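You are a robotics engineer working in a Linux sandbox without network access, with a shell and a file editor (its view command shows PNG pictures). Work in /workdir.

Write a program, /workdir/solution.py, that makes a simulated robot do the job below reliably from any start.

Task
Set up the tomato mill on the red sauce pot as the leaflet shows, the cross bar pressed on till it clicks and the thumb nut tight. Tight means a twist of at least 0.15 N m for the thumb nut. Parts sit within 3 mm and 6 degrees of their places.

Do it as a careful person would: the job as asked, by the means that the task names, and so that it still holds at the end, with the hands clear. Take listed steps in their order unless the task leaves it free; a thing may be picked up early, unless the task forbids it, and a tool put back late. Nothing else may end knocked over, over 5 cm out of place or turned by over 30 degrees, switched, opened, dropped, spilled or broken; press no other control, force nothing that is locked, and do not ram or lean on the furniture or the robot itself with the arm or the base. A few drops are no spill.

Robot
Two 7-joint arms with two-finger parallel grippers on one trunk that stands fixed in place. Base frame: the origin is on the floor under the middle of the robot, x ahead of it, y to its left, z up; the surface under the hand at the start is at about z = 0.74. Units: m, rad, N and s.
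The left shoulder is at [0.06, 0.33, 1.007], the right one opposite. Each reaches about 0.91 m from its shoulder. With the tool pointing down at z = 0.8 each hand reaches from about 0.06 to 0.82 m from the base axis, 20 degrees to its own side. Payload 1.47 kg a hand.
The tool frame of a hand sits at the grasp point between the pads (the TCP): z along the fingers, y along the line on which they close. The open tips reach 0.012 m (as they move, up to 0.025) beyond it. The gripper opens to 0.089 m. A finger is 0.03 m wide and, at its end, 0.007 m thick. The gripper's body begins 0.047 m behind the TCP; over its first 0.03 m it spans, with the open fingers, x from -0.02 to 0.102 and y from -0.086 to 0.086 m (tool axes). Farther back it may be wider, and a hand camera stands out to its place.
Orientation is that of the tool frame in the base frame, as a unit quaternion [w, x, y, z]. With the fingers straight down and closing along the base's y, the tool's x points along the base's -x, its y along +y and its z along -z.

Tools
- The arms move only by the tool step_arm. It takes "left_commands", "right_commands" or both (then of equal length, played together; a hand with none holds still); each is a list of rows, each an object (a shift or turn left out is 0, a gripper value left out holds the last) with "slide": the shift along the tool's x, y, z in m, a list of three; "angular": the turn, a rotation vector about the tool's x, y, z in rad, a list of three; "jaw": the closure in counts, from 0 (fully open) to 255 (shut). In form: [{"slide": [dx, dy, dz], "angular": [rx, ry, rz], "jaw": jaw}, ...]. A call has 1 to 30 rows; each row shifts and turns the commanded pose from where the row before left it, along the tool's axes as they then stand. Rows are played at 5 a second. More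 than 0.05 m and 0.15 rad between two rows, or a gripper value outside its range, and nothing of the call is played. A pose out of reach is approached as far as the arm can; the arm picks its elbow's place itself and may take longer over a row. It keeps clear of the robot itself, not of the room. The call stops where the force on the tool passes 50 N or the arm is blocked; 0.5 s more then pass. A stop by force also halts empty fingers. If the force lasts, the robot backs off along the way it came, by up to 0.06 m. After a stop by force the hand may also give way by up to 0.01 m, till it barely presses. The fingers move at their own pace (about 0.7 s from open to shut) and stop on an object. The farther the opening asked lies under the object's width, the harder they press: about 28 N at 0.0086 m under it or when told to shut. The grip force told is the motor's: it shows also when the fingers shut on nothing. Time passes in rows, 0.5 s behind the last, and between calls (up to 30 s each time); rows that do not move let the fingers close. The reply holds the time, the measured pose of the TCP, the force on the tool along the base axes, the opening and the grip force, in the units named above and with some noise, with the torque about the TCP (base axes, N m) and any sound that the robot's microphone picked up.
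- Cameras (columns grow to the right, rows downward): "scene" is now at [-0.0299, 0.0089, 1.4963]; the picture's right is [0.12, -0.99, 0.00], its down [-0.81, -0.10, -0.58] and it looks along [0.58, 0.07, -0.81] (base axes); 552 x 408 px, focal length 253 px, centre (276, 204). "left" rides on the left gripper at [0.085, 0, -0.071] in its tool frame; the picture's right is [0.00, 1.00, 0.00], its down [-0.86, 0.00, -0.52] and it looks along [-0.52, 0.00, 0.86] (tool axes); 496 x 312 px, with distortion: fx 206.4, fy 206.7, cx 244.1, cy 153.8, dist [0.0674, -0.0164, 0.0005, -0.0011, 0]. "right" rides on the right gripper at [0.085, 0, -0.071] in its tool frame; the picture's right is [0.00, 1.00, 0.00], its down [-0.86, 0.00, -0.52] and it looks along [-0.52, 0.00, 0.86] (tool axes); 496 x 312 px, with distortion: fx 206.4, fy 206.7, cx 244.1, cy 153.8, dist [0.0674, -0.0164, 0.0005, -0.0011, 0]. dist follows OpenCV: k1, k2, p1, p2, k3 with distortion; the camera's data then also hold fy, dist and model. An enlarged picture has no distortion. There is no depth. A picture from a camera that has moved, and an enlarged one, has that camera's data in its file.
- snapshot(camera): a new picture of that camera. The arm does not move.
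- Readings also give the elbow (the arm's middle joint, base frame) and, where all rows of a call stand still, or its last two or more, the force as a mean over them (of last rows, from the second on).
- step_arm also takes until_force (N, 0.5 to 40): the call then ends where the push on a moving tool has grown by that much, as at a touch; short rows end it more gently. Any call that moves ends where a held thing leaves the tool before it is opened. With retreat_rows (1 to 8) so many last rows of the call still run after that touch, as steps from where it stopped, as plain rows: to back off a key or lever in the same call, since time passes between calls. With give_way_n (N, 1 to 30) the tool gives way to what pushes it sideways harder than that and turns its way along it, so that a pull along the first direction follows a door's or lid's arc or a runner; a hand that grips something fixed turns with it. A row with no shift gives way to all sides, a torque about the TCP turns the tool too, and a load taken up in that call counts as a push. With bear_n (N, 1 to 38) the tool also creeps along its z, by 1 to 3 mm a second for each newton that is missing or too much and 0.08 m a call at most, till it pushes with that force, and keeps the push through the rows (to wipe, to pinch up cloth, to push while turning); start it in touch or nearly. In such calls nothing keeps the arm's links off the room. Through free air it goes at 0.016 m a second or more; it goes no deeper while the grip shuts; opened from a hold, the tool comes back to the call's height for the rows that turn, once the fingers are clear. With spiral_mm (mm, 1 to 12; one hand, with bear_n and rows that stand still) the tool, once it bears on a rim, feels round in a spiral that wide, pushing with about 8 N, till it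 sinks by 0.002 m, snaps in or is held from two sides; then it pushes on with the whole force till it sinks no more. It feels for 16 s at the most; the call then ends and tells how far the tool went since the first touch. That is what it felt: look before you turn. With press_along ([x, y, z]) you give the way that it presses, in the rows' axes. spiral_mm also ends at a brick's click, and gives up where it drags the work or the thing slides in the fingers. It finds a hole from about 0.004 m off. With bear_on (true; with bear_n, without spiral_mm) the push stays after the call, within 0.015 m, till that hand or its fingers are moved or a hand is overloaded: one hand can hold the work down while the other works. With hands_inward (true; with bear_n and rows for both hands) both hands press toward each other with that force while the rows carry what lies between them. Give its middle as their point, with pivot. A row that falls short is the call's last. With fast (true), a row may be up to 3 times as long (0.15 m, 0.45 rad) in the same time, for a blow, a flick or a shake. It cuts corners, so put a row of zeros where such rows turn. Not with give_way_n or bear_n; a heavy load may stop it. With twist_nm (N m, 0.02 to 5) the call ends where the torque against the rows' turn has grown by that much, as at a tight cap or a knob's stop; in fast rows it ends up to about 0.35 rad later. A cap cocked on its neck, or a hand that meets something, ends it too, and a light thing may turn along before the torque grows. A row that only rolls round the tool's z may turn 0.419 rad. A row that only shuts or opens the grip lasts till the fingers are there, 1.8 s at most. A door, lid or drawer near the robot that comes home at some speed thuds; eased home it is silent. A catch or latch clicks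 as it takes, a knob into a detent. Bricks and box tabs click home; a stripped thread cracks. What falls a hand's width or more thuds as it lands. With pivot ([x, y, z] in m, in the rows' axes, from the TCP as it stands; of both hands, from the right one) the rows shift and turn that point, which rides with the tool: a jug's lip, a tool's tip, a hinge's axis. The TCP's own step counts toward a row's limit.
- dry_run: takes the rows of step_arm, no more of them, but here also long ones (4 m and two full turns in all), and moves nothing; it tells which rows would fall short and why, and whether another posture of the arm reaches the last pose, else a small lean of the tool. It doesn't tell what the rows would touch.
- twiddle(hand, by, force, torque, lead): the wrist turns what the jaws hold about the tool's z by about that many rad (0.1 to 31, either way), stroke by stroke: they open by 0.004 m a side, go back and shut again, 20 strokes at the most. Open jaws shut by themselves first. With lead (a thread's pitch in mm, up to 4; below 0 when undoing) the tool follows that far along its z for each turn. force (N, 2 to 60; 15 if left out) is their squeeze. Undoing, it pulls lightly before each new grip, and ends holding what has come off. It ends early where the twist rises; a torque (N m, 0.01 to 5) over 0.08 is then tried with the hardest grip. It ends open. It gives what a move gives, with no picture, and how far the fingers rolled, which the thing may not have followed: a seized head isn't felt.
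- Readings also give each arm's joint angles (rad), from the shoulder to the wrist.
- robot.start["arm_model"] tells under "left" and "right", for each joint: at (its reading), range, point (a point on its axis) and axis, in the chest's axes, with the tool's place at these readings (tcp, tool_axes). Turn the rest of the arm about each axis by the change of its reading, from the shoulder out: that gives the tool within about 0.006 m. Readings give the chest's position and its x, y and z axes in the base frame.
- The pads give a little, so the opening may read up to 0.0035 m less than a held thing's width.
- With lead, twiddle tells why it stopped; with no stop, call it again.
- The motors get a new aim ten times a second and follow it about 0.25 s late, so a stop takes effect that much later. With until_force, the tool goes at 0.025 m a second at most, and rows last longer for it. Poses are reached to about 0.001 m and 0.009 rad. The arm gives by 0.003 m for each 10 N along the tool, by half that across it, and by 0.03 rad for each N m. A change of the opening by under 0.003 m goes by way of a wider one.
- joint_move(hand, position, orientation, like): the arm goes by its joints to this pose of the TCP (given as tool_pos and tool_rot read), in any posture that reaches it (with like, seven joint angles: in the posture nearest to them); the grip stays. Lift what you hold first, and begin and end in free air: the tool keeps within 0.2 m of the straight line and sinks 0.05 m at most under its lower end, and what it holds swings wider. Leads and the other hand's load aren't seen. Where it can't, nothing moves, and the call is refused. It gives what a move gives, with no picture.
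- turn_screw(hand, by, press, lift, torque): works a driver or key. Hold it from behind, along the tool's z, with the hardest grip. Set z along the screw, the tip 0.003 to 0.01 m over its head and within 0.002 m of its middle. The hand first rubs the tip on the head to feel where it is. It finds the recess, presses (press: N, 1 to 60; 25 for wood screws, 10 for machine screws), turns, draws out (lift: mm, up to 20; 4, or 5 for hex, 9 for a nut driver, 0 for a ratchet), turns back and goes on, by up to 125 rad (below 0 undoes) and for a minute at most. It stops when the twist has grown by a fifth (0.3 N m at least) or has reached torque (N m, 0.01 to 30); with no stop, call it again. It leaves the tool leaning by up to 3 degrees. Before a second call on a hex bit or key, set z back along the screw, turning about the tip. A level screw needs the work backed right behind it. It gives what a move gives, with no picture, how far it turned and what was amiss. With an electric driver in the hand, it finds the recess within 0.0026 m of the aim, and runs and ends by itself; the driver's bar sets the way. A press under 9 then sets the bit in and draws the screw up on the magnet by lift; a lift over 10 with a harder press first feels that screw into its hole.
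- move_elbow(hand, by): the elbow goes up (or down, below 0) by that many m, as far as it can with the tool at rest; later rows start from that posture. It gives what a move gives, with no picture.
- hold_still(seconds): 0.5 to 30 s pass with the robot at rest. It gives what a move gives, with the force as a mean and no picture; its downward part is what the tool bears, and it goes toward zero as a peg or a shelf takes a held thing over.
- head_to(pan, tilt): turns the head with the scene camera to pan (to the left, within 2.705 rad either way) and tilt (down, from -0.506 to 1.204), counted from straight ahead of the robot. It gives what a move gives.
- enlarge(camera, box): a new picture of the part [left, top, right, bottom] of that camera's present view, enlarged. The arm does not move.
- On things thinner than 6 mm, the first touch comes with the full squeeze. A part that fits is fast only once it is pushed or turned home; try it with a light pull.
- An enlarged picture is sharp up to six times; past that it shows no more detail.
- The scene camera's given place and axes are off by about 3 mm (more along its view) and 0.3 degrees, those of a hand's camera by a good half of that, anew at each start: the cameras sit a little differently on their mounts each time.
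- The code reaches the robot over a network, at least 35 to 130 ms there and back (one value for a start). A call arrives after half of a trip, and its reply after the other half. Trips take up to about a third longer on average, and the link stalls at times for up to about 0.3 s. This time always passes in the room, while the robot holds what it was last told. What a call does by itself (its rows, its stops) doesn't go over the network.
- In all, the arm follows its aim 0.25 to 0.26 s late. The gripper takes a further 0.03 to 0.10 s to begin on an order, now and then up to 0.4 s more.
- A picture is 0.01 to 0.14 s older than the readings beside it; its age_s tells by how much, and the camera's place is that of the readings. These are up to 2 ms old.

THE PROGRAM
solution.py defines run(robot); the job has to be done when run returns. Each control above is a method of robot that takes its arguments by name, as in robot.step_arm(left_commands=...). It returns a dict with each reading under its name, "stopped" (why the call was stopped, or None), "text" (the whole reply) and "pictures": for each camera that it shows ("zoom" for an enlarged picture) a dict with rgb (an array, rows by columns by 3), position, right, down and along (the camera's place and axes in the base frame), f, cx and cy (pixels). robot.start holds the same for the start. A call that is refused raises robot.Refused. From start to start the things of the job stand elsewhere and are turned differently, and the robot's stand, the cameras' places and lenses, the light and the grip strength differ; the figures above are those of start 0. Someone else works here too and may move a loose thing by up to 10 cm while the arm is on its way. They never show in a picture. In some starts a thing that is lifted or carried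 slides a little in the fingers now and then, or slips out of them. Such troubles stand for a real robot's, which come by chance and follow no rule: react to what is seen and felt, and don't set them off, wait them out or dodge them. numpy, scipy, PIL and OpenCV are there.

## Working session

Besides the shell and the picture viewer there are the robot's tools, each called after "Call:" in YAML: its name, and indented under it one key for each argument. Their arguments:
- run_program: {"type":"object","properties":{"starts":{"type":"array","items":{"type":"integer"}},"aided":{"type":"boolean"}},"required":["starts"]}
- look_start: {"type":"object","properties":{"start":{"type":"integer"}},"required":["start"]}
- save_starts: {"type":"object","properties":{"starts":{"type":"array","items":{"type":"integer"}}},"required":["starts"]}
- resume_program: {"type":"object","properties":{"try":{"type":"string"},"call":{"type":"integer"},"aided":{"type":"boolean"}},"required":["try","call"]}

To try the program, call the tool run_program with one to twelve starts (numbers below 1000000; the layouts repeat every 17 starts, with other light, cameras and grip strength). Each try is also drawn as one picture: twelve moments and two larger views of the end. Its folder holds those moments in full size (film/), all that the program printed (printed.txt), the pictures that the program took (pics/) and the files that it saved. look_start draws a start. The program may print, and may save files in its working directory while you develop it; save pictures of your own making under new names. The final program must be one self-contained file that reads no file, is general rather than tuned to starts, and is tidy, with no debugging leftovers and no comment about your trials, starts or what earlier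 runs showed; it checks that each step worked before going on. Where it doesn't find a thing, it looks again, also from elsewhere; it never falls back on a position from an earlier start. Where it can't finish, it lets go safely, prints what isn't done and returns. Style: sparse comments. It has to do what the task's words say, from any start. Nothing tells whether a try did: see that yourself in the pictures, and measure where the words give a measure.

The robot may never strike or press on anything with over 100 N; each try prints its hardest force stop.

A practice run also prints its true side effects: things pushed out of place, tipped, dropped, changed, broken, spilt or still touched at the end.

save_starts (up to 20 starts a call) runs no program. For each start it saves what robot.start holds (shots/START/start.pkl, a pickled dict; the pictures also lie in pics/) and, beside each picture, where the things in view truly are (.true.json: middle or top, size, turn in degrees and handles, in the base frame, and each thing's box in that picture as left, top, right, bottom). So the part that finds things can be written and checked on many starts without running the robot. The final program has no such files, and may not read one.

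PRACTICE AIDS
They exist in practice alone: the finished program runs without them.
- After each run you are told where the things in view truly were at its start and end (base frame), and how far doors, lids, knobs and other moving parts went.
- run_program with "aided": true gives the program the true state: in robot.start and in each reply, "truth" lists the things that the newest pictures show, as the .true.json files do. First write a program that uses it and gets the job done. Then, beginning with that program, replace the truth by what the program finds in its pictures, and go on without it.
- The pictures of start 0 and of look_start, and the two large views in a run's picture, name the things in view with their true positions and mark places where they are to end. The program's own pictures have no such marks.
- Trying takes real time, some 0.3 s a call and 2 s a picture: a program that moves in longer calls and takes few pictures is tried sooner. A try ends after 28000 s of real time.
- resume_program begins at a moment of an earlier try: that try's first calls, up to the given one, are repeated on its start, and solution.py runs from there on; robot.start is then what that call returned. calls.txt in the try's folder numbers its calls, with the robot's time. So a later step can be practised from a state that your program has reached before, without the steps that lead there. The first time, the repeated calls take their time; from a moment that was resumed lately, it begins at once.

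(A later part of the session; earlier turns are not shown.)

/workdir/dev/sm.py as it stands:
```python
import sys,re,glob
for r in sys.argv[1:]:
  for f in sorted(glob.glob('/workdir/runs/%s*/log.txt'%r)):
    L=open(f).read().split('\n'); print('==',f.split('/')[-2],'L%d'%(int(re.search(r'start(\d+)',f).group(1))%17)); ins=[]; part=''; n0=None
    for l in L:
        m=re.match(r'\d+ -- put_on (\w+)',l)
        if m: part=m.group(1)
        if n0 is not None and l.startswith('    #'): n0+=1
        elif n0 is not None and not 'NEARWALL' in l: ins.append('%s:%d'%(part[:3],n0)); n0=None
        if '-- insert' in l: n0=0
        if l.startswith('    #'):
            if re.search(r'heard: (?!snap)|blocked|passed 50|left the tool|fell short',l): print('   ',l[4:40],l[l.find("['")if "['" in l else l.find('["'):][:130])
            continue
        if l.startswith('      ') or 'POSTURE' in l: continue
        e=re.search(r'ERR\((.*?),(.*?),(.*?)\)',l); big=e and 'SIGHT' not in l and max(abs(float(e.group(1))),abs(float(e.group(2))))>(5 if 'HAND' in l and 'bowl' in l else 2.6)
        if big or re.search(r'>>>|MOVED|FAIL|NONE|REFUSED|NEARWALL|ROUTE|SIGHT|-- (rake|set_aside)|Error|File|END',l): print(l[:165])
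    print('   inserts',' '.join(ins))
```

Call:
run_program:
  starts: [37,41,44,45,47,48]
  aided: true

```text
start 37: the program ran to its end; ended at 896 s after 408 calls; force stops 0; side effects: none; picture: runs/031_start37/film.png
truly, at the start (base frame, m): sauce pot middle [0.616, 0.065, 0.79], turned -3.0 degrees; mill bowl middle [0.673, 0.363, 0.788], turned -55.0 degrees; sieve disc middle [0.528, -0.174, 0.751], turned 13.0 degrees; mill paddle middle [0.648, -0.401, 0.8], turned -93.0 degrees; coil spring middle [0.73, -0.092, 0.757], turned 43.0 degrees; mill crank middle [0.424, -0.035, 0.765], turned 85.0 degrees; cross bar middle [0.632, -0.466, 0.744], turned -16.0 degrees; thumb nut middle [0.782, -0.338, 0.75], turned -44.0 degrees; drying board middle [0.678, -0.233, 0.754], turned -88.0 degrees
truly, at the end (base frame, m): sauce pot middle [0.596, 0.055, 0.79], turned -3.0 degrees; mill bowl middle [0.54, 0.056, 0.852], turned 87.0 degrees; sieve disc middle [0.594, 0.054, 0.819], turned 38.0 degrees; mill paddle middle [0.593, 0.054, 0.871], turned -30.0 degrees; coil spring middle [0.593, 0.053, 0.871], turned 101.0 degrees; mill crank middle [0.424, -0.035, 0.765], turned 85.0 degrees; cross bar middle [0.623, 0.01, 0.875], turned 95.0 degrees; thumb nut middle [0.782, -0.338, 0.75], turned -44.0 degrees
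('Not done:', 'fit the bar, fit the cran

start 41: the program ran to its end; ended at 1262 s after 503 calls; force stops 0; side effects: none; picture: runs/031_start41/film.png
truly, at the start (base frame, m): sauce pot middle [0.571, 0.041, 0.79], turned -4.0 degrees; mill bowl middle [0.661, 0.352, 0.788], turned -50.0 degrees; sieve disc middle [0.367, -0.194, 0.751], turned 66.0 degrees; mill paddle middle [0.344, -0.374, 0.801], turned -60.0 degrees; coil spring middle [0.528, -0.086, 0.757], turned -158.0 degrees; mill crank middle [0.697, -0.436, 0.765], turned 138.0 degrees; cross bar middle [0.487, -0.386, 0.744], turned 10.0 degrees; thumb nut middle [0.805, -0.043, 0.75], turned -124.0 degrees; drying board middle [0.685, -0.235, 0.754], turned -90.0 degrees
truly, at the end (base frame, m): sauce pot middle [0.571, 0.041, 0.79], turned -4.0 degrees; mill bowl middle [0.518, 0.043, 0.852], turned 86.0 degrees; sieve disc middle [0.571, 0.04, 0.819], turned 28.0 degrees; mill paddle middle [0.57, 0.04, 0.872], turned -49.0 degrees; coil spring middle [0.57, 0.041, 0.871], turned -95.0 degrees; mill crank middle [0.539, 0.069, 0.93], turned 138.0 degrees; cross bar middle [0.571, 0.04, 0.892], turned 86.0 degrees; thumb nut middle [0.569, 0.041, 0.928], turned 98.0 degrees
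('The mill is set up.',)

start 44: the program ran to its end; ended at 1054 s after 411 calls; force stops 0; side effects: none; picture: runs/031_start44/film.png
truly, at the start (base frame, m): sauce pot middle [0.459, 0.029, 0.79], turned -171.0 degrees; mill bowl middle [0.608, 0.337, 0.788], turned -67.0 degrees; sieve disc middle [0.368, -0.165, 0.751], turned 103.0 degrees; mill paddle middle [0.731, -0.277, 0.801], turned -147.0 degrees; coil spring middle [0.527, -0.545, 0.757], turned 64.0 degrees; mill crank middle [0.411, -0.334, 0.765], turned -161.0 degrees; cross bar middle [0.359, -0.451, 0.744], turned 171.0 degrees; thumb nut middle [0.497, -0.255, 0.75], turned -174.0 degrees; drying board middle [0.635, -0.258, 0.754], turned -71.0 degrees
truly, at the end (base frame, m): sauce pot middle [0.459, 0.029, 0.79], turned -171.0 degrees; mill bowl middle [0.408, 0.021, 0.852], turned 99.0 degrees; sieve disc middle [0.46, 0.029, 0.819], turned -166.0 degrees; mill paddle middle [0.459, 0.03, 0.871], turned 133.0 degrees; coil spring middle [0.459, 0.029, 0.871], turned -8.0 degrees; mill crank middle [0.427, 0.057, 0.93], turned 140.0 degrees; cross bar middle [0.459, 0.029, 0.892], turned -81.0 degrees; thumb nut middle [0.458, 0.03, 0.928], turned -9.0 degrees
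('The mill is set up.',)

start 45: the program ran to its end; ended at 1085 s after 440 calls; force stops 0; side effects: none; picture: runs/031_start45/film.png
truly, at the start (base frame, m): sauce pot middle [0.548, 0.032, 0.79], turned -176.0 degrees; mill bowl middle [0.615, 0.402, 0.788], turned 109.0 degrees; sieve disc middle [0.471, -0.175, 0.751], turned 63.0 degrees; mill paddle middle [0.773, -0.405, 0.8], turned -79.0 degrees; coil spring middle [0.703, -0.241, 0.748], turned 86.0 degrees; mill crank middle [0.474, -0.343, 0.765], turned 6.0 degrees; cross bar middle [0.558, -0.444, 0.744], turned 2.0 degrees; thumb nut middle [0.675, -0.303, 0.75], turned 163.0 degrees
truly, at the end (base frame, m): sauce pot middle [0.548, 0.032, 0.79], turned -176.0 degrees; mill bowl middle [0.496, 0.028, 0.852], turned 94.0 degrees; sieve disc middle [0.549, 0.03, 0.819], turned 88.0 degrees; mill paddle middle [0.548, 0.031, 0.871], turned 41.0 degrees; coil spring middle [0.547, 0.032, 0.871], turned 107.0 degrees; mill crank middle [0.516, 0.059, 0.93], turned 138.0 degrees; cross bar middle [0.548, 0.032, 0.892], turned 94.0 degrees; thumb nut middle [0.547, 0.032, 0.928], turned -174.0 degrees
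('The mill is set up.',)

start 47: the program ran to its end; ended at 1275 s after 637 calls; force stops 0; side effects: none; picture: runs/031_start47/film.png
truly, at the start (base frame, m): sauce pot middle [0.65, -0.028, 0.79], turned -95.0 degrees; mill bowl middle [0.562, 0.317, 0.788], turned -136.0 degrees; sieve disc middle [0.359, -0.106, 0.751], turned -16.0 degrees; mill paddle middle [0.493, -0.52, 0.8], turned -80.0 degrees; coil spring middle [0.657, -0.312, 0.769], turned -106.0 degrees; mill crank middle [0.486, -0.255, 0.765], turned -158.0 degrees; cross bar middle [0.345, -0.396, 0.744], turned -9.0 degrees; thumb nut middle [0.478, -0.091, 0.75], turned -143.0 degrees; drying board middle [0.654, -0.313, 0.754], turned -123.0 degrees
truly, at the end (base frame, m): sauce pot middle [0.65, -0.028, 0.79], turned -95.0 degrees; mill bowl middle [0.654, 0.024, 0.852], turned -6.0 degrees; sieve disc middle [0.649, -0.028, 0.819], turned -79.0 degrees; mill paddle middle [0.649, -0.028, 0.871], turned -139.0 degrees; coil spring middle [0.648, -0.028, 0.871], turned 115.0 degrees; mill crank middle [0.618, 0.0, 0.931], turned 138.0 degrees; cross bar middle [0.649, -0.028, 0.892], turned -6.0 degrees; thumb nut middle [0.648, -0.027, 0.928], turned -5.0 degrees
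('The mill is set up.',)

start 48: the program ran to its end; ended at 1148 s after 454 calls; force stops 0; side effects: none; picture: runs/031_start48/film.png
truly, at the start (base frame, m): sauce pot middle [0.548, 0.092, 0.79], turned 0.0 degrees; mill bowl middle [0.525, 0.388, 0.788], turned 72.0 degrees; sieve disc middle [0.392, -0.121, 0.751], turned 72.0 degrees; mill paddle middle [0.685, -0.115, 0.812], turned -2.0 degrees; coil spring middle [0.494, -0.165, 0.757], turned -54.0 degrees; mill crank middle [0.513, -0.272, 0.765], turned -10.0 degrees; cross bar middle [0.575, -0.398, 0.744], turned -164.0 degrees; thumb nut middle [0.829, -0.189, 0.75], turned -72.0 degrees; drying board middle [0.641, -0.191, 0.754], turned -90.0 degrees
truly, at the end (base frame, m): sauce pot middle [0.548, 0.092, 0.79], turned 0.0 degrees; mill bowl middle [0.495, 0.092, 0.852], turned 90.0 degrees; sieve disc middle [0.55, 0.092, 0.819], turned 44.0 degrees; mill paddle middle [0.549, 0.093, 0.872], turned 131.0 degrees; coil spring middle [0.549, 0.093, 0.871], turned 150.0 degrees; mill crank middle [0.518, 0.121, 0.93], turned 137.0 degrees; cross bar middle [0.548, 0.092, 0.892], turned 90.0 degrees; thumb nut middle [0.548, 0.093, 0.928], turned -44.0 degrees
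('The mill is set up.',)
```

```bash
cd /workdir; python3 dev/sm.py 031 | cut -c1-170
```

```text
== 031_start37 L3
    #100 joint_move r t297.1 p[589.8, -1 ['stopped (right hand): the held thing left the tool; the commanded pose is now the measured one']
297 >>> setback: the disc slipped out of the hand
335 MATCH#17 disc FAIL [0.16 0.17] (541.2,-171.7,740.0) y4.3 l0.0 ERR(-18.8,-2.7,-0.0) dy0.0 tilt0 cpu0 
335 >>> the disc is not where it was expected: looking further
338 SIGHT#18 disc ['(562.0,-168.6,740.0) y-5.3 l0.0ERR(2.0,0.4,-0.0) dy0.0 tilt0'] cpu4
616 PLAN bar  NONE cpu0
636 -- set_aside call 277
636 REFUSED joint_move it found no way there; nothing moved
    #298 joint_move r t676.1 p[592.8, 5. ['stopped (right hand): the held thing left the tool; the commanded pose is now the measured one']
676 >>> setback: the bar slipped out of the hand
714 MATCH#51 bar FAIL [0.01 0.04] (606.3,-347.4,751.6) y124.0 l0.6 ERR(-16.6,-357.4,-69.6) dy29.0 tilt128 cpu2 
714 >>> the bar is not where it was expected: looking further
719 SIGHT#52 bar [] cpu4
731 SIGHT#53 bar [] cpu3
738 SIGHT#54 bar ['(223.0,-0.1,752.3) y91.4 l94.1ERR(-396.0,-10.0,-84.8) dy-3.6 tilt128'] cpu3
747 MATCH#55 bar ok [0.43 0.28] (226.4,9.1,763.5) y89.8 l96.2 ERR(-392.6,-0.9,-69.6) dy-5.2 tilt128 cpu1 
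747 PLAN bar  NONE cpu0
747 PLAN bar makeshift NONE cpu0
747 PLAN bar makeshift NONE cpu0
747 PLAN bar  NONE cpu0
747 PLAN bar makeshift NONE cpu0
747 PLAN bar  NONE cpu0
747 PLAN bar makeshift NONE cpu0
747 PLAN bar  NONE cpu0
747 PLAN bar makeshift NONE cpu0
747 PLAN bar  NONE cpu0
747 PLAN bar makeshift NONE cpu0
747 PLAN bar  NONE cpu0
747 PLAN bar makeshift NONE cpu0
747 PLAN bar  NONE cpu0
747 PLAN bar makeshift NONE cpu0
747 PLAN bar  NONE cpu0
747 PLAN bar makeshift NONE cpu0
747 PLAN bar  NONE cpu0
747 PLAN bar makeshift NONE cpu0
747 PLAN bar  NONE cpu0
747 PLAN bar makeshift NONE cpu0
747 PLAN bar  NONE cpu0
747 PLAN bar makeshift NONE cpu0
747 PLAN bar  NONE cpu0
747 PLAN bar makeshift NONE cpu0
747 PLAN bar  NONE cpu0
747 PLAN bar makeshift NONE cpu0
747 -- rake bar call 339
747 PLAN bar makeshift NONE cpu0
747 PLAN bar makeshift NONE cpu0
747 PLAN bar makeshift NONE cpu0
747 PLAN bar makeshift NONE cpu0
747 PLAN bar makeshift NONE cpu0
747 PLAN bar makeshift NONE cpu0
747 >>> setback: the bar lies where the hand cannot get at it
764 MATCH#56 bar FAIL [0.27 0.37] (219.9,5.1,753.1) y88.7 l91.7 ERR(-399.1,-5.0,-84.7) dy-6.3 tilt128 cpu2 
764 >>> the bar is not where it was expected: looking further
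769 SIGHT#57 bar [] cpu5
782 SIGHT#58 bar [] cpu3
789 SIGHT#59 bar ['(222.7,-10.0,752.3) y90.2 l93.9ERR(-396.3,-20.0,-81.1) dy-4.8 tilt128'] cpu2
798 MATCH#60 bar FAIL [0.38 0.11] (220.5,10.4,754.0) y89.8 l104.0 ERR(-398.6,0.3,-79.7) dy-5.2 tilt128 cpu1 
798 >>> the bar is not where it was expected: looking further
803 SIGHT#61 bar ['(556.0,-51.8,740.0) y82.9 l0.0ERR(-67.0,-61.8,-80.0) dy-12.1 tilt128', '(553.8,-51.3,751.7) y80.6 l85.0ERR(-65.3,-61.9,-84.8) dy-14.4 tilt128'] cp
816 MATCH#62 bar FAIL [0.17 0.2 ] (545.1,-40.2,740.0) y90.5 l0.0 ERR(-77.9,-50.2,-80.0) dy-4.5 tilt128 cpu5 
816 >>> the bar is not where it was expected: looking further
826 MATCH#63 bar FAIL [0.16 0.2 ] (537.4,-37.5,770.3) y91.0 l84.6 ERR(-81.6,-47.4,-64.2) dy-4.0 tilt128 cpu5 
826 >>> the bar is not where it was expected: looking further
834 SIGHT#64 bar ['(154.5,78.3,752.0) y89.6 l89.7ERR(-464.5,68.3,-80.1) dy-5.4 tilt128', '(154.2,40.0,752.0) y89.7 l89.6ERR(-464.8,30.0,-80.1) dy-5.3 tilt128', '(154
851 MATCH#65 bar ok [0.51 0.28] (160.5,86.1,765.2) y89.8 l84.9 ERR(-458.5,76.1,-67.1) dy-5.2 tilt128 cpu1 
851 PLAN bar  NONE cpu0
851 PLAN bar makeshift NONE cpu0
851 PLAN bar makeshift NONE cpu0
851 PLAN bar  NONE cpu0
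851 PLAN bar makeshift NONE cpu0
851 PLAN bar  NONE cpu0
851 PLAN bar makeshift NONE cpu0
851 PLAN bar  NONE cpu0
851 PLAN bar makeshift NONE cpu0
851 PLAN bar  NONE cpu0
851 PLAN bar makeshift NONE cpu0
851 PLAN bar  NONE cpu0
851 PLAN bar makeshift NONE cpu0
851 PLAN bar  NONE cpu0
851 PLAN bar makeshift NONE cpu0
851 PLAN bar  NONE cpu0
851 PLAN bar makeshift NONE cpu0
851 PLAN bar  NONE cpu0
851 PLAN bar makeshift NONE cpu0
851 PLAN bar  NONE cpu0
851 PLAN bar makeshift NONE cpu0
851 PLAN bar  NONE cpu0
851 PLAN bar makeshift NONE cpu0
851 PLAN bar  NONE cpu0
851 PLAN bar makeshift NONE cpu0
851 PLAN bar  NONE cpu0
851 PLAN bar makeshift NONE cpu0
851 -- rake bar call 396
851 PLAN bar makeshift NONE cpu0
851 PLAN bar makeshift NONE cpu0
851 PLAN bar makeshift NONE cpu0
851 PLAN bar makeshift NONE cpu0
851 PLAN bar makeshift NONE cpu0
851 PLAN bar makeshift NONE cpu0
851 >>> setback: the bar lies where the hand cannot get at it
868 MATCH#66 bar ok [0.53 0.26] (160.4,111.7,754.8) y89.8 l81.5 ERR(-458.7,101.7,-77.3) dy-5.2 tilt128 cpu2 
868 PLAN bar  NONE cpu0
868 PLAN bar makeshift NONE cpu0
868 PLAN bar makeshift NONE cpu0
868 PLAN bar  NONE cpu0
868 PLAN bar makeshift NONE cpu0
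868 PLAN bar  NONE cpu0
868 PLAN bar makeshift NONE cpu0
868 PLAN bar  NONE cpu0
868 PLAN bar makeshift NONE cpu0
868 PLAN bar  NONE cpu0
868 PLAN bar makeshift NONE cpu0
868 PLAN bar  NONE cpu0
868 PLAN bar makeshift NONE cpu0
868 PLAN bar  NONE cpu0
868 PLAN bar makeshift NONE cpu0
868 PLAN bar  NONE cpu0
868 PLAN bar makeshift NONE cpu0
868 PLAN bar  NONE cpu0
868 PLAN bar makeshift NONE cpu0
868 PLAN bar  NONE cpu0
868 PLAN bar makeshift NONE cpu0
868 PLAN bar  NONE cpu0
868 PLAN bar makeshift NONE cpu0
868 PLAN bar  NONE cpu0
868 PLAN bar makeshift NONE cpu0
868 PLAN bar  NONE cpu0
868 PLAN bar makeshift NONE cpu0
868 -- rake bar call 401
868 PLAN bar makeshift NONE cpu0
868 PLAN bar makeshift NONE cpu0
868 PLAN bar makeshift NONE cpu0
868 PLAN bar makeshift NONE cpu0
868 PLAN bar makeshift NONE cpu0
868 PLAN bar makeshift NONE cpu0
868 >>> setback: the bar lies where the hand cannot get at it
884 MATCH#67 bar ok [0.49 0.31] (159.9,132.8,764.9) y89.8 l81.9 ERR(-459.1,122.8,-67.0) dy-5.2 tilt128 cpu1 
884 PLAN bar  NONE cpu0
884 PLAN bar makeshift NONE cpu0
884 PLAN bar makeshift NONE cpu0
884 PLAN bar  NONE cpu0
884 PLAN bar makeshift NONE cpu0
884 PLAN bar  NONE cpu0
884 PLAN bar makeshift NONE cpu0
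884 PLAN bar  NONE cpu0
884 PLAN bar makeshift NONE cpu0
884 PLAN bar  NONE cpu0
884 PLAN bar makeshift NONE cpu0
884 PLAN bar  NONE cpu0
884 PLAN bar makeshift NONE cpu0
884 PLAN bar  NONE cpu0
884 PLAN bar makeshift NONE cpu0
884 PLAN bar  NONE cpu0
884 PLAN bar makeshift NONE cpu0
884 PLAN bar  NONE cpu0
884 PLAN bar makeshift NONE cpu0
884 PLAN bar  NONE cpu0
884 PLAN bar makeshift NONE cpu0
884 PLAN bar  NONE cpu0
884 PLAN bar makeshift NONE cpu0
884 PLAN bar  NONE cpu0
884 PLAN bar makeshift NONE cpu0
884 PLAN bar  NONE cpu0
884 PLAN bar makeshift NONE cpu0
884 -- rake bar call 406
884 PLAN bar makeshift NONE cpu0
884 PLAN bar makeshift NONE cpu0
884 PLAN bar makeshift NONE cpu0
884 PLAN bar makeshift NONE cpu0
884 PLAN bar makeshift NONE cpu0
884 PLAN bar makeshift NONE cpu0
884 >>> setback: the bar lies where the hand cannot get at it
896 >>> Not done: fit the bar, fit the crank, fit the nut, tighten the nut, centre the mill
896 END cpu 466 
   inserts bow:14 dis:12 pad:17 spr:39
== 031_start41 L7
259 >>> setback: the hand did not get hold of the disc
270 MATCH#12 disc FAIL [0.12 0.14] (388.1,-176.3,743.2) y0.7 l6.0 ERR(-20.0,-30.5,-2.8) dy0.0 tilt0 cpu0 
270 >>> the disc is not where it was expected: looking further
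273 SIGHT#13 disc ['(406.8,-140.1,740.0) y6.5 l0.0ERR(-0.2,5.9,-0.0) dy0.0 tilt0'] cpu5
337 >>> setback: the disc does not sit in its place
509 ROUTE#35 cpu24 cost 5 stops 3 held spring from (525.0,-88.4,814.5) y-137.4 l150.0 to (574.2,38.6,1001.0) y-49.6 l149.4
709 PLAN crank  NONE cpu0
725 -- set_aside call 324
1076 MATCH#67 crank ok [0.61 0.69] (566.1,46.5,902.9) y138.6 l0.7 ERR(-0.2,3.1,-1.3) dy0.6 tilt1 cpu4 
1262 >>> The mill is set up.
1262 END cpu 563 
   inserts bow:14 dis:11 pad:17 spr:41 bar:29 cra:19 nut:14
== 031_start44 L10
922 ROUTE#59 cpu6 cost 2 stops 3 held None from (484.0,-119.1,933.8) y-25.2 l140.0 to (311.2,66.6,930.6) y114.1 l140.0
996 ROUTE#64 cpu9 cost 2 stops 3 held None from (483.3,-118.7,933.5) y-25.2 l140.0 to (310.4,66.8,930.3) y114.1 l140.0
1054 >>> The mill is set up.
1054 END cpu 443 
   inserts bow:13 dis:11 pad:15 spr:40 bar:28 cra:18 nut:13
== 031_start45 L11
485 PLAN bar  NONE cpu0
495 >>> setback: the bar has been moved
509 PLAN bar  NONE cpu0
526 -- set_aside call 236
1085 >>> The mill is set up.
1085 END cpu 442 
   inserts bow:14 dis:11 pad:17 spr:39 bar:28 cra:19 nut:14
== 031_start47 L13
107 ROUTE#5 cpu10 cost 2 stops 3 held bowl from (613.8,327.0,842.6) y71.7 l155.1 to (614.5,58.6,941.5) y-154.8 l151.5
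263 >>> setback: the hand did not get hold of the disc
274 MATCH#13 disc FAIL [0.14 0.12] (377.3,-84.0,740.0) y11.1 l0.0 ERR(0.3,-33.0,-0.0) dy0.0 tilt0 cpu0 
274 >>> the disc is not where it was expected: looking further
277 SIGHT#14 disc ['(372.6,-50.9,740.0) y-10.5 l0.0ERR(-4.4,0.1,-0.0) dy0.0 tilt0'] cpu4
394 HAND#27 paddle ok [0.39, 0.38, 0.32, 0.33] d [0.8 0.1 1. ] [-0.2 -1.2  0.1] (654.2,-23.1,903.8) y-3.4 l1.4 ERR(-3.3,0.9,4.5) dy0.6 tilt2 cpu3
550 >>> setback: the bar has been moved
874 ROUTE#63 cpu7 cost 1 stops 2 held nut from (478.7,-89.6,799.0) y175.4 l180.0 to (653.6,-26.4,987.8) y-173.2 l179.8
885 BASE#64 bowl MOVED [0.75] (653.0,-24.2,803.4) y84.6 l0.4 ERR(-0.7,-0.4,-0.7) dy-0.4 tilt0 gap 26.2
1275 >>> The mill is set up.
1275 END cpu 467 
   inserts bow:14 dis:11 pad:13 spr:39 bar:62 bar:96 cra:44 nut:47
== 031_start48 L14
484 PLAN bar  NONE cpu0
484 PLAN bar makeshift NONE cpu1
484 PLAN bar makeshift NONE cpu1
484 -- rake bar call 216
512 MATCH#35 bar FAIL [0.15 0.25] (586.1,-376.9,740.0) y0.1 l0.0 ERR(0.1,1.1,0.0) dy8.1 tilt0 cpu2 
512 >>> the bar is not where it was expected: looking further
516 SIGHT#36 bar ['(589.5,-373.9,740.0) y172.0 l0.0ERR(3.5,4.1,-0.0) dy0.0 tilt0'] cpu4
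531 PLAN bar  NONE cpu0
552 -- set_aside call 248
552 ROUTE#39 cpu6 cost 3 stops 2 held bar from (548.4,-373.5,799.9) y-7.8 l135.1 to (410.0,-278.8,829.9) y-90.1 l134.9
552 REFUSED joint_move it found no way there; nothing moved
1024 ROUTE#65 cpu6 cost 2 stops 3 held None from (569.6,-55.0,934.3) y-25.4 l140.0 to (391.9,20.7,907.5) y125.0 l122.7
1148 >>> The mill is set up.
1148 END cpu 500 
   inserts bow:13 dis:11 pad:17 spr:40 bar:22 cra:19 nut:13
```

```bash
cd /workdir; awk '/^6[5-7][0-9] GRASP/,/^714 /' runs/031_start37/log.txt | cut -c1-200 | head -24; echo; grep -B7 "disc slipped" runs/031_start37/log.txt | cut -c1-160;  grep -B12 -A3 "did not get hold of the disc" runs/031_start41/log.txt | cut -c1-160
```

```text
668 GRASP#46 bar ok [0.81 0.91 0.91] (591.4,-369.8,740.0) y135.3 l0.0 ERR(-0.6,-0.8,-0.1) dy-0.7 tilt0 gap 24.0
    #295 step_arm r t670.2 p[591.3, -370.9, 796.2] F[0.1, -0.1, -0.9] M[0.0, -0.01, 0.0] gap 24.0 q3 -0.02 
670 HAND#47 bar ok [0.87, 0.87, 0.88, 0.87] d [0.  0.4 0.5] [-0.  -0.4  0.1] (591.3,-371.5,769.6) y135.2 l0.2 ERR(0.4,-0.5,-0.9) dy0.2 tilt0 cpu1
670 -- put_on bar call 296
    #297 joint_move r t674.2 p[645.3, -181.7, 897.9] F[0.8, 0.2, -1.4] M[-0.03, 0.01, 0.0] gap 24.0 q3 0.00 
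    #298 joint_move r t676.1 p[592.8, 5.8, 1009.1] F[1.2, 1.6, -0.6] M[-0.06, -0.01, 0.03] gap 0.0 q3 0.02 ['stopped (right hand): the held thing left the tool; the commanded pose is now the measured 
676 >>> setback: the bar slipped out of the hand
676 -- back_off call 298
676 -- back_off call 298
676 -- install bar call 298
    #299 joint_move r t678.0 p[576.8, 27.8, 1063.4] F[-0.2, -0.1, 0.1] M[0.02, 0.01, 0.03] gap 0.0 q3 0.02 
    #301 joint_move r t681.5 p[612.0, -5.4, 1055.4] F[-0.1, 1.3, 0.0] M[0.0, 0.0, 0.0] gap 0.0 q3 0.01 
682 MATCH#48 bowl ok [0.72 0.64] (592.1,52.7,804.2) y176.5 l0.1 ERR(0.3,-0.6,0.3) dy-0.5 tilt0 cpu11 
    #303 joint_move r t694.8 p[566.7, 33.6, 985.2] F[0.0, 0.1, 1.1] M[-0.01, 0.01, -0.01] gap 0.0 q3 -0.02 
    #306 joint_move r t698.5 p[567.8, 32.0, 984.6] F[-0.2, 0.1, -0.3] M[0.03, 0.01, 0.07] gap 0.0 q3 0.01 
698 MATCH#49 spring ok [0.71 0.7 ] (593.3,52.9,848.5) y68.6 l0.4 ERR(0.3,0.1,-5.7) dy0.0 tilt0 cpu2 
698 MATCH#50 paddle ok [0.54 0.59] (593.8,53.4,811.6) y-31.3 l0.2 ERR(0.6,-0.7,0.5) dy-1.3 tilt0 cpu8 
    #309 joint_move r t710.6 p[561.5, -366.3, 894.6] F[-0.9, -0.4, -0.4] M[-0.01, -0.05, -0.04] gap 0.0 q3 -0.07 
    #311 joint_move r t714.1 p[539.5, -390.0, 887.6] F[-0.4, 0.0, 1.1] M[0.05, 0.0, 0.01] gap 0.0 q3 -0.09 
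714 MATCH#51 bar FAIL [0.01 0.04] (606.3,-347.4,751.6) y124.0 l0.6 ERR(-16.6,-357.4,-69.6) dy29.0 tilt128 cpu2 

    #96 step_arm r t289.3 p[527.6, -173.5, 769.6] F[0.3, -0.1, 0.5] M[0.0, 0.02, -0.01] gap 28.5 q3 -0.00 
    #97 step_arm r t290.7 p[527.5, -173.6, 769.5] F[0.4, -0.1, 0.1] M[0.03, -0.05, 0.01] gap 13.9 q3 -0.00 
291 GRASP#13 disc ok [0.72 0.85 0.85] (527.3,-174.1,740.0) y1.4 l0.0 ERR(-0.7,-0.1,-0.0) dy0.0 tilt0 gap 13.9
    #98 step_arm r t292.8 p[528.1, -174.6, 799.2] F[0.8, 0.5, -0.8] M[-0.01, -0.01, 0.02] gap 13.9 q3 -0.00 
293 HAND#14 disc ok [0.81, 0.81, 0.81, 0.81] d [0.6 0.1 0.2] [-0.  -0.2  0. ] (528.4,-174.7,769.5) y1.4 l0.2 ERR(0.4,-0.7,0.3) dy0.0 tilt0 cpu1
293 -- put_on disc call 99
    #100 joint_move r t297.1 p[589.8, -169.9, 1009.8] F[0.4, -0.4, 0.1] M[0.01, -0.02, -0.03] gap 0.0 q3 -0.00 ['stopped (right hand): the held thing left the t
297 >>> setback: the disc slipped out of the hand
    #69 joint_move r t208.0 p[512.8, 9.9, 1053.4] F[-0.3, -0.4, 0.3] M[-0.01, 0.0, 0.0] gap 88.9 q3 0.03 
    #71 joint_move r t212.8 p[578.7, -69.7, 1028.7] F[-0.7, -0.9, 0.4] M[-0.01, 0.0, 0.03] gap 88.9 q3 0.00 
213 MATCH#9 bowl ok [0.88 0.76 0.79 0.75] (571.0,40.6,804.2) y175.9 l0.1 ERR(1.1,0.3,0.3) dy-0.1 tilt0 cpu34 [-2.1  0.8 -0.3 -1.8 -3.4  0.3]
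    #73 joint_move r t245.1 p[352.7, -218.4, 870.0] F[0.8, 0.0, -0.3] M[-0.03, 0.0, -0.02] gap 88.9 q3 -0.01 
    #75 joint_move r t248.5 p[357.9, -230.6, 866.5] F[0.4, 0.5, 0.0] M[-0.02, -0.02, -0.03] gap 88.9 q3 -0.00 
248 MATCH#10 disc ok [0.91 0.78] (367.6,-194.1,740.0) y-3.1 l0.0 ERR(0.6,-0.1,0.0) dy0.0 tilt0 cpu0 
248 PLAN disc  tilt 0 pitch 0 yaw -2 gap 28 q [ 0.42 -0.23  0.    2.69  0.    0.68  0.46] cpu1
    #77 step_arm r t251.4 p[358.0, -230.5, 866.5] F[0.2, 0.3, 0.5] M[0.01, 0.05, 0.0] gap 28.1 q3 -0.00 
    #78 joint_move r t252.9 p[368.1, -194.6, 839.3] F[0.3, 0.0, 0.6] M[-0.07, 0.01, 0.01] gap 28.1 q3 0.02 
    #80 step_arm r t254.0 p[367.8, -194.4, 839.3] F[-0.4, -0.4, 0.0] M[0.0, -0.04, 0.02] gap 28.1 q3 0.01 
    #81 step_arm r t257.8 p[367.5, -194.3, 768.7] F[0.4, -0.7, -0.2] M[0.02, -0.01, 0.01] gap 28.1 q3 0.01 
    #82 step_arm r t259.2 p[367.4, -194.3, 768.7] F[0.5, -0.4, -0.7] M[0.01, 0.0, 0.0] gap 0.0 q3 0.01 
259 GRASP#11 disc the hand did not get hold of the disc [0.91 0.76 0.79] (367.6,-194.2,740.0) y0.6 l0.0 ERR(0.6,-0.2,-0.0) dy0.0 tilt0 gap 0.0
259 >>> setback: the hand did not get hold of the disc
259 -- back_off call 82
    #83 step_arm r t263.4 p[367.8, -194.1, 898.9] F[0.4, -0.3, 1.0] M[0.05, 0.01, -0.04] gap 0.0 q3 0.02 
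263 -- back_off call 83
```

View /workdir/runs/031_start37/film.png

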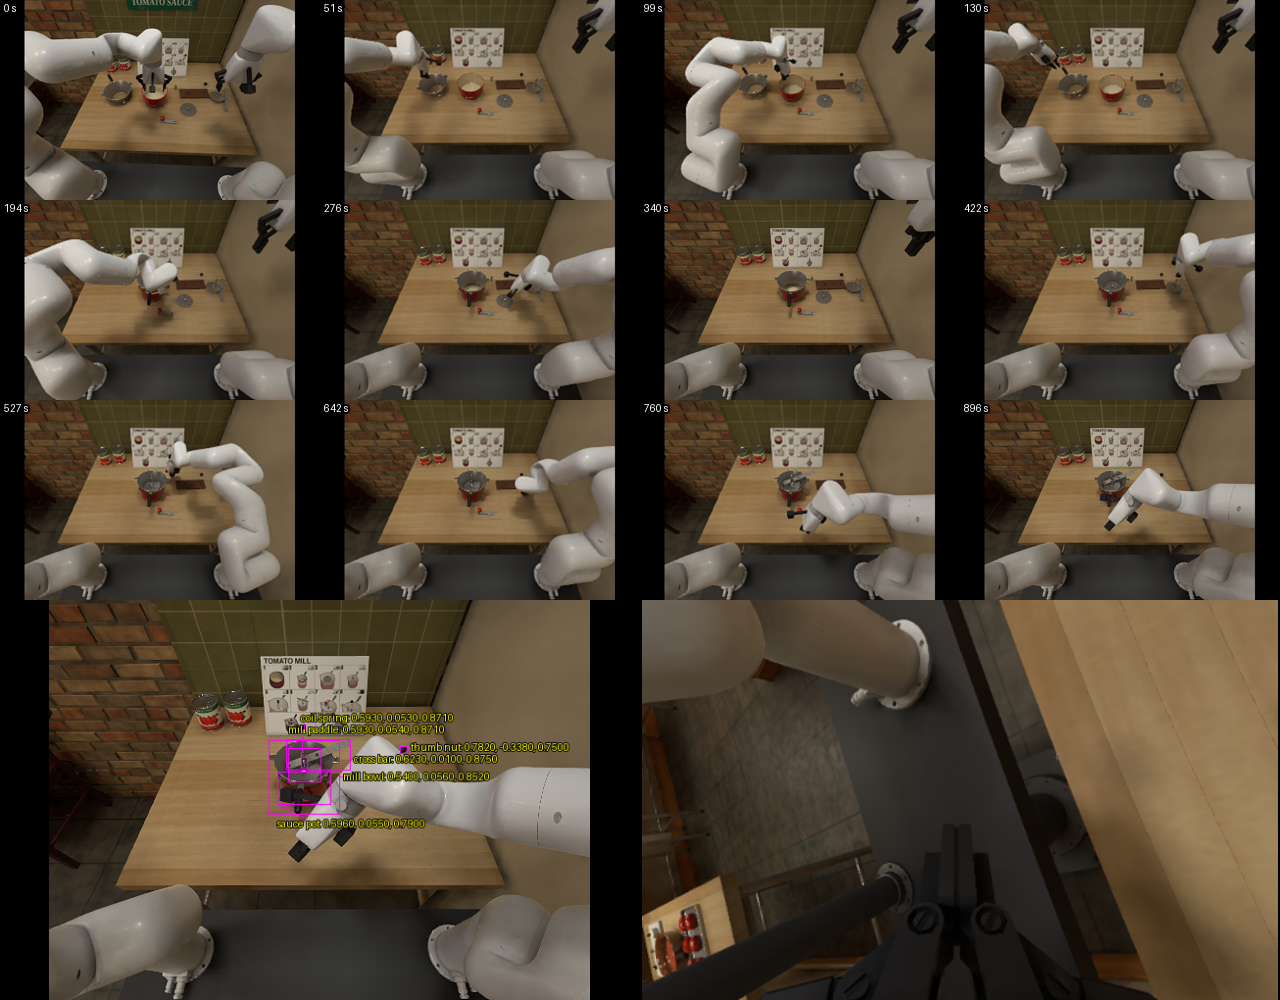

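```bash
cd /workdir; wc -l src/*.py dev/*.py; cat src/10_head.py src/20_shapes.py
```

```text
   104 src/10_head.py
   192 src/20_shapes.py
   166 src/30_vision.py
   185 src/40_survey.py
   184 src/50_room.py
   191 src/60_arm.py
   237 src/70_scene.py
   454 src/80_job.py
    12 src/90_run.py
    79 dev/base.py
   219 dev/exp.py
    25 dev/fake.py
     9 dev/hv.py
    37 dev/kin.py
    52 dev/lib.py
    22 dev/m1.py
    39 dev/m2.py
    31 dev/m3.py
    11 dev/m4.py
    13 dev/m5.py
    13 dev/mont.py
     8 dev/rep.py
    36 dev/replay.py
    11 dev/resume.py
    27 dev/run1.py
    29 dev/run2.py
    17 dev/sm.py
    13 dev/sv.py
    14 dev/t_base.py
    20 dev/t_hand.py
    25 dev/t_odd.py
    21 dev/t_plan.py
    18 dev/t_survey.py
   108 dev/tail.py
    32 dev/tune_crank.py
    73 dev/vis.py
  2727 total
"""Sets up the tomato mill on the sauce pot.

Every part is found by matching a model of its shape to the pictures: roughly in the head camera,
then closely in a hand camera. The left hand sets the bowl and stops the crank; the right hand fits the rest.
"""
from itertools import product

import cv2
import numpy as np
from scipy.sparse.csgraph import dijkstra
from scipy.spatial import cKDTree
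from scipy.spatial.transform import Rotation

cv2.setNumThreads(1)

TABLE = 0.74
X, Y, Z = np.eye(3)
MM = 0.001
DEG = np.pi / 180
TURN = 2 * np.pi


class Setback(Exception):
    """A step did not work; it may be tried again."""


# ---------------------------------------------------------------- frames

def rot(vector):
    return cv2.Rodrigues(np.asarray(vector, float))[0]


def rotvec(R):
    return Rotation.from_matrix(R[:3, :3]).as_rotvec()


def frame(p=(0, 0, 0), R=np.eye(3)):
    T = np.eye(4)
    T[:3, :3], T[:3, 3] = R, p
    return T


def spin(angle, axis=Z):
    return frame(R=rot(angle * axis))


def shifted(T, d):
    return frame(T[:3, 3] + d, T[:3, :3])


def nudge(T, way, turn):
    """The move that shifts the pose T that way and turns it about its own upright."""
    return frame(T[:3, 3] + way, rot(turn * Z)) @ frame(-T[:3, 3])


def inv(T):
    return frame(-T[:3, 3] @ T[:3, :3], T[:3, :3].T)


def place(T, points):
    return np.asarray(points) @ T[:3, :3].T + T[:3, 3]


def norm(v):
    return np.sqrt(np.einsum("...i,...i", v, v))


def unit(v):
    return v / (norm(v)[..., None] + 1e-12)


def heading(angle):
    return np.stack([np.cos(angle), np.sin(angle), 0 * angle], -1)


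def bearing(v):
    return np.arctan2(v[1], v[0])


def wrap(angle, period=TURN):
    return (angle + period / 2) % period - period / 2


def lean(T):
    return np.arccos(np.clip(T[2, 2], -1, 1))


def around(count):
    return np.arange(count) * TURN / count


def spread(span, step):
    return np.arange(-round(span / step), round(span / step) + 1) * step


def grid(*ranges):
    return np.array(list(product(*ranges)), float)


def pointing(yaw, tilt=0.0):
    """Tool axes with the camera side towards yaw, and the fingers down but leaning that way by tilt."""
    return rot(yaw * Z) @ rot((np.pi - tilt) * Y) @ rot(np.pi * Z)


# ---------------------------------------------------------------- shapes of the things

METAL, RED, BLACK, BROWN, COILS, MIXED = range(6)


def resample(line, step):
    """Cuts each leg of a line (or of a stack of lines) into pieces no longer than step."""
    legs = [np.linspace(a, b, int(np.max(norm(b - a)) / step) + 1, endpoint=False) for a, b in zip(line, line[1:])]
    return np.concatenate(legs + [line[-1:]])


def ring(radius, z, count=48, centre=(0, 0)):
    return heading(np.linspace(0, TURN, count + 1)) * radius + [*centre, z]


def oblong(x0, x1, y0, y1):
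    return np.array([[x0, y0], [x1, y0], [x1, y1], [x0, y1]], float)


class Shape:
    """A surface with its outline model. It is built in millimetres; finish() turns it into metres."""

    def __init__(self, step):
        self.step = step
        self.faces, self.paints, self.links, self.creases = [], [], [], []

    def skin(self, grid, paint, smooth=True):
        a, b, c, d = (g.reshape(-1, 3) for g in (grid[:-1, :-1], grid[:-1, 1:], grid[1:, 1:], grid[1:, :-1]))
        self.faces += [np.stack([a, b, c], 1), np.stack([a, c, d], 1)]
        self.paints += [paint] * (2 * len(a))
        if smooth:
            grid = resample(grid, self.step)
            across = np.gradient(grid, axis=1)
            if np.allclose(grid[:, 0], grid[:, -1]):
                across[:, 0] = across[:, -1] = grid[:, 1] - grid[:, -2]
            g = np.concatenate([grid, unit(np.cross(across, np.gradient(grid, axis=0)))], -1)
            self.links += [np.stack(pair, 2).reshape(-1, 2, 6) for pair in ((g[:, :-1], g[:, 1:]), (g[:-1], g[1:]))]

    def crease(self, line):
        line = resample(np.asarray(line, float), self.step)
        self.creases.append(np.stack([(line[1:] + line[:-1]) / 2, unit(line[1:] - line[:-1])], 1))

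    def lathe(self, profile, paint, count=16, T=np.eye(4)):
        """Turns a profile of (radius, height) about z; its sharp corners become creases."""
        profile = np.array(profile, float)
        legs = unit(np.diff(profile, axis=0))
        corners = [0, *(1 + np.flatnonzero((legs[1:] * legs[:-1]).sum(1) < 0.75)), len(legs)]
        for i, j in zip(corners, corners[1:]):
            run = profile[i:j + 1]
            self.skin(place(T, [ring(r, z, count) for r, z in run]), paint, np.ptp(run[:, 1]) > 0)
        for r, z in profile[corners]:
            if r > 0:
                self.crease(place(T, ring(r, z, 3 * count)))

    def prism(self, outline, z0, z1, paint, T=np.eye(4)):
        loop = np.vstack([outline, outline[:1]])
        middle = 0 * loop + outline.mean(0)
        grid = place(T, [np.c_[xy, [z] * len(xy)] for xy, z in ((middle, z0), (loop, z0), (loop, z1), (middle, z1))])
        self.skin(grid, paint, False)
        for line in (grid[1], grid[2], *grid[1:3, 1:].swapaxes(0, 1)):
            self.crease(line)

    def tube(self, curve, radius, paint):
        """A round wire along a curve that is nowhere upright."""
        side = unit(np.cross(Z, np.gradient(curve, axis=0)))
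        self.skin(curve[:, None] + side[:, None] * ring(radius, 0, 6)[:, :1] + Z * ring(radius, 0, 6)[:, 1:2], paint)

    def finish(self):
        faces = np.concatenate(self.faces) * MM
        area = norm(np.cross(faces[:, 1] - faces[:, 0], faces[:, 2] - faces[:, 0])) / 2
        self.faces, paints, area = faces[area > 1e-9], np.array(self.paints)[area > 1e-9], area[area > 1e-9]
        self.links = np.concatenate(self.links + [np.zeros((0, 2, 6))]) * np.repeat([MM, 1], 3)
        self.creases = np.concatenate(self.creases + [np.zeros((0, 2, 3))]) * [[MM], [1]]
        random = np.random.default_rng(0)
        picks = random.choice(len(area), int(area.sum() / (1.5 * self.step * MM) ** 2), p=area / area.sum())
        self.cloud = (self.faces[picks] * random.dirichlet([1, 1, 1], len(picks))[..., None]).sum(1)
        self.paints = paints[picks]
        self.hull = np.vstack([self.cloud, self.creases[::2, 0]])
        self.centre = (self.hull.min(0) + self.hull.max(0)) / 2
        self.radius = norm(self.hull - self.centre).max()
        return self

    def outline(self, eye):
        """Points of all edges seen from eye, hidden or not, with the direction across each edge."""
        facing = ((eye - self.links[..., :3]) * self.links[..., 3:]).sum(-1)
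        turning = facing[:, 0] * facing[:, 1] < 0
        (a, b), facing = self.links[turning].swapaxes(0, 1), facing[turning]
        t = facing[:, :1] / (facing[:, :1] - facing[:, 1:])
        mix = a + t * (b - a)
        bulge = t * (1 - t) / 2 * ((b - a)[:, :3] * (b - a)[:, 3:]).sum(1, keepdims=True)
        points, tangents = self.creases.swapaxes(0, 1)
        return (np.vstack([mix[:, :3] + bulge * unit(mix[:, 3:]), points]),
                unit(np.vstack([mix[:, 3:], np.cross(tangents, points - eye)])))


def make_pot():
    s = Shape(5)
    s.skin(np.array([ring(r, z, 40) for r, z in ((0, 0), (70, 0), (81.5, 2.5), (89, 25.2), (89.9, 99.2))]), MIXED)
    s.tube(ring(87.6, 99.2, 96), 1.6, RED)
    grip = np.array([[84, -30.3, 70], [105.6, -25.8, 71.4], [110.6, -24.5, 71.7], [114.3, -20.8, 72], [115.6, -15.8, 72]])
    for angle in around(2):
        s.tube(place(spin(angle), np.vstack([grip, grip[::-1] * [1, -1, 1]])), 4.5, RED)
    return s.finish()


def make_bowl():
    s = Shape(3.5)
    s.lathe([(53.6, 3.7), (59.6, 3.7)], METAL, 40)
    s.skin(np.array([ring(r, z, 40) for r, z in ((60.6, 0), (60.6, 13), (94.8, 76.7))]), METAL)
    s.tube(ring(94.8, 77.7, 128), 1.05, METAL)
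    for side in (1, -1):
        s.prism(oblong(-11.6, 11.6, 93 * side, 113 * side), 78, 83, METAL)
        s.lathe([(3, 83), (3, 94), (2.6, 95.5), (1.5, 96.6), (0, 97)], METAL, 10, frame([0, 103 * side, 0]))
    for angle in (60, 180, 300):
        s.prism(oblong(75, 98.5, -7.8, 7.8), 36.2, 38, METAL, spin(angle * DEG))
        s.prism(oblong(96.7, 98.5, -7.8, 7.8), 29, 36.2, METAL, spin(angle * DEG))
    s.prism(oblong(92, 118.4, -8.5, 8.5), 68.7, 70.7, METAL)
    s.lathe([(0, 118.4), (8.4, 118.4), (10.4, 150), (11, 185), (10.5, 196), (8, 201), (0, 202.5)], BLACK, 12,
            frame([0, 0, 69.7], rot(Y * TURN / 4)))
    return s.finish()


def make_disc():
    s = Shape(2.5)
    s.lathe([(0, 0), (58, 0), (58, 3), (7, 3)], METAL, 32)
    s.lathe([(7, 3), (7, 20), (5, 22), (0, 22)], METAL)
    return s.finish()


def make_paddle():
    s = Shape(2)
    s.lathe([(7, 0), (12, 0), (12, 26.5), (10.7, 28), (4.9, 28)], METAL)
    s.lathe([(4.9, 28), (4.9, 40.3), (10.8, 40.3), (10.8, 42.8), (4.9, 42.8), (4.9, 95), (0, 95)], METAL)
    s.prism(oblong(-3.5, 3.5, -3.5, 3.5), 95, 106, METAL)
    s.lathe([(2.85, 106), (2.85, 119), (2, 120), (0, 120)], METAL, 10)
    t = np.linspace(0, 1, 49)
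    blade = np.array([heading(t * 336 * DEG) * r + np.outer(3.7 + 21 * t, Z) for r in (12, 55.2)])
    s.skin(blade, METAL, False)
    for line in (blade[1], blade[:, 0], blade[:, -1]):
        s.crease(line)
    return s.finish()


def make_spring():
    s = Shape(2)
    t = np.linspace(0, 1, 105)
    for curve in (ring(7.25, 0.9, 16), ring(7.25, 32.3, 16), heading(t * 6.5 * TURN) * 7.25 + np.outer(0.9 + 31.4 * t, Z)):
        s.tube(curve, 1.25, COILS)
    return s.finish()


def make_bar():
    s = Shape(2)
    s.prism(oblong(-113, 113, -12, 12), 0, 8, METAL)
    for (x, r), z in product(((-103, 3.65), (0, 5.65), (103, 3.65)), (0, 8)):
        s.crease(ring(r, z, 24, (x, 0)))
    return s.finish()


def make_crank():
    s = Shape(2)
    s.prism(oblong(-10.6, 91, -11, 11), 0, 12, METAL)
    s.prism(oblong(-4.2, 4.2, -4.2, 4.2), 0, 12, METAL)
    s.lathe([(6, 12), (6.7, 18), (12.2, 29), (12.5, 31), (12.5, 42), (12.2, 44.2), (10, 46.2), (5, 48.3), (0, 49.4)], RED, 16,
            frame([79.8, 0, 0]))
    return s.finish()


def make_nut():
    s = Shape(1.5)
    s.lathe([(3, 0), (8, 0), (8, 4.5)], BLACK)
    lobes = 1 + 0.04 * np.cos(8 * np.linspace(0, TURN, 49))[:, None] * [1, 1, 0]
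    rings = np.array([ring(r, z) * lobes for r, z in ((8, 4.3), (12.5, 6), (12.5, 17), (12.2, 17.7), (8, 18.7), (0, 19.2))])
    s.skin(rings, BLACK, False)
    s.skin(rings[1:3], BLACK)
    s.crease(rings[1])
    s.crease(rings[3])
    return s.finish()


def make_board():
    s = Shape(3)
    s.prism(oblong(-110, 110, -45, 45), 0, 12, BROWN)
    for x, r in ((-45, 6), (75, 4.5)):
        s.lathe([(r, 12), (r, 28), (0, 28)], BROWN, 10, frame([x, 0, 0]))
    return s.finish()


SHAPES = dict(pot=make_pot(), bowl=make_bowl(), board=make_board(), disc=make_disc(), paddle=make_paddle(),
              spring=make_spring(), bar=make_bar(), crank=make_crank(), nut=make_nut())
```

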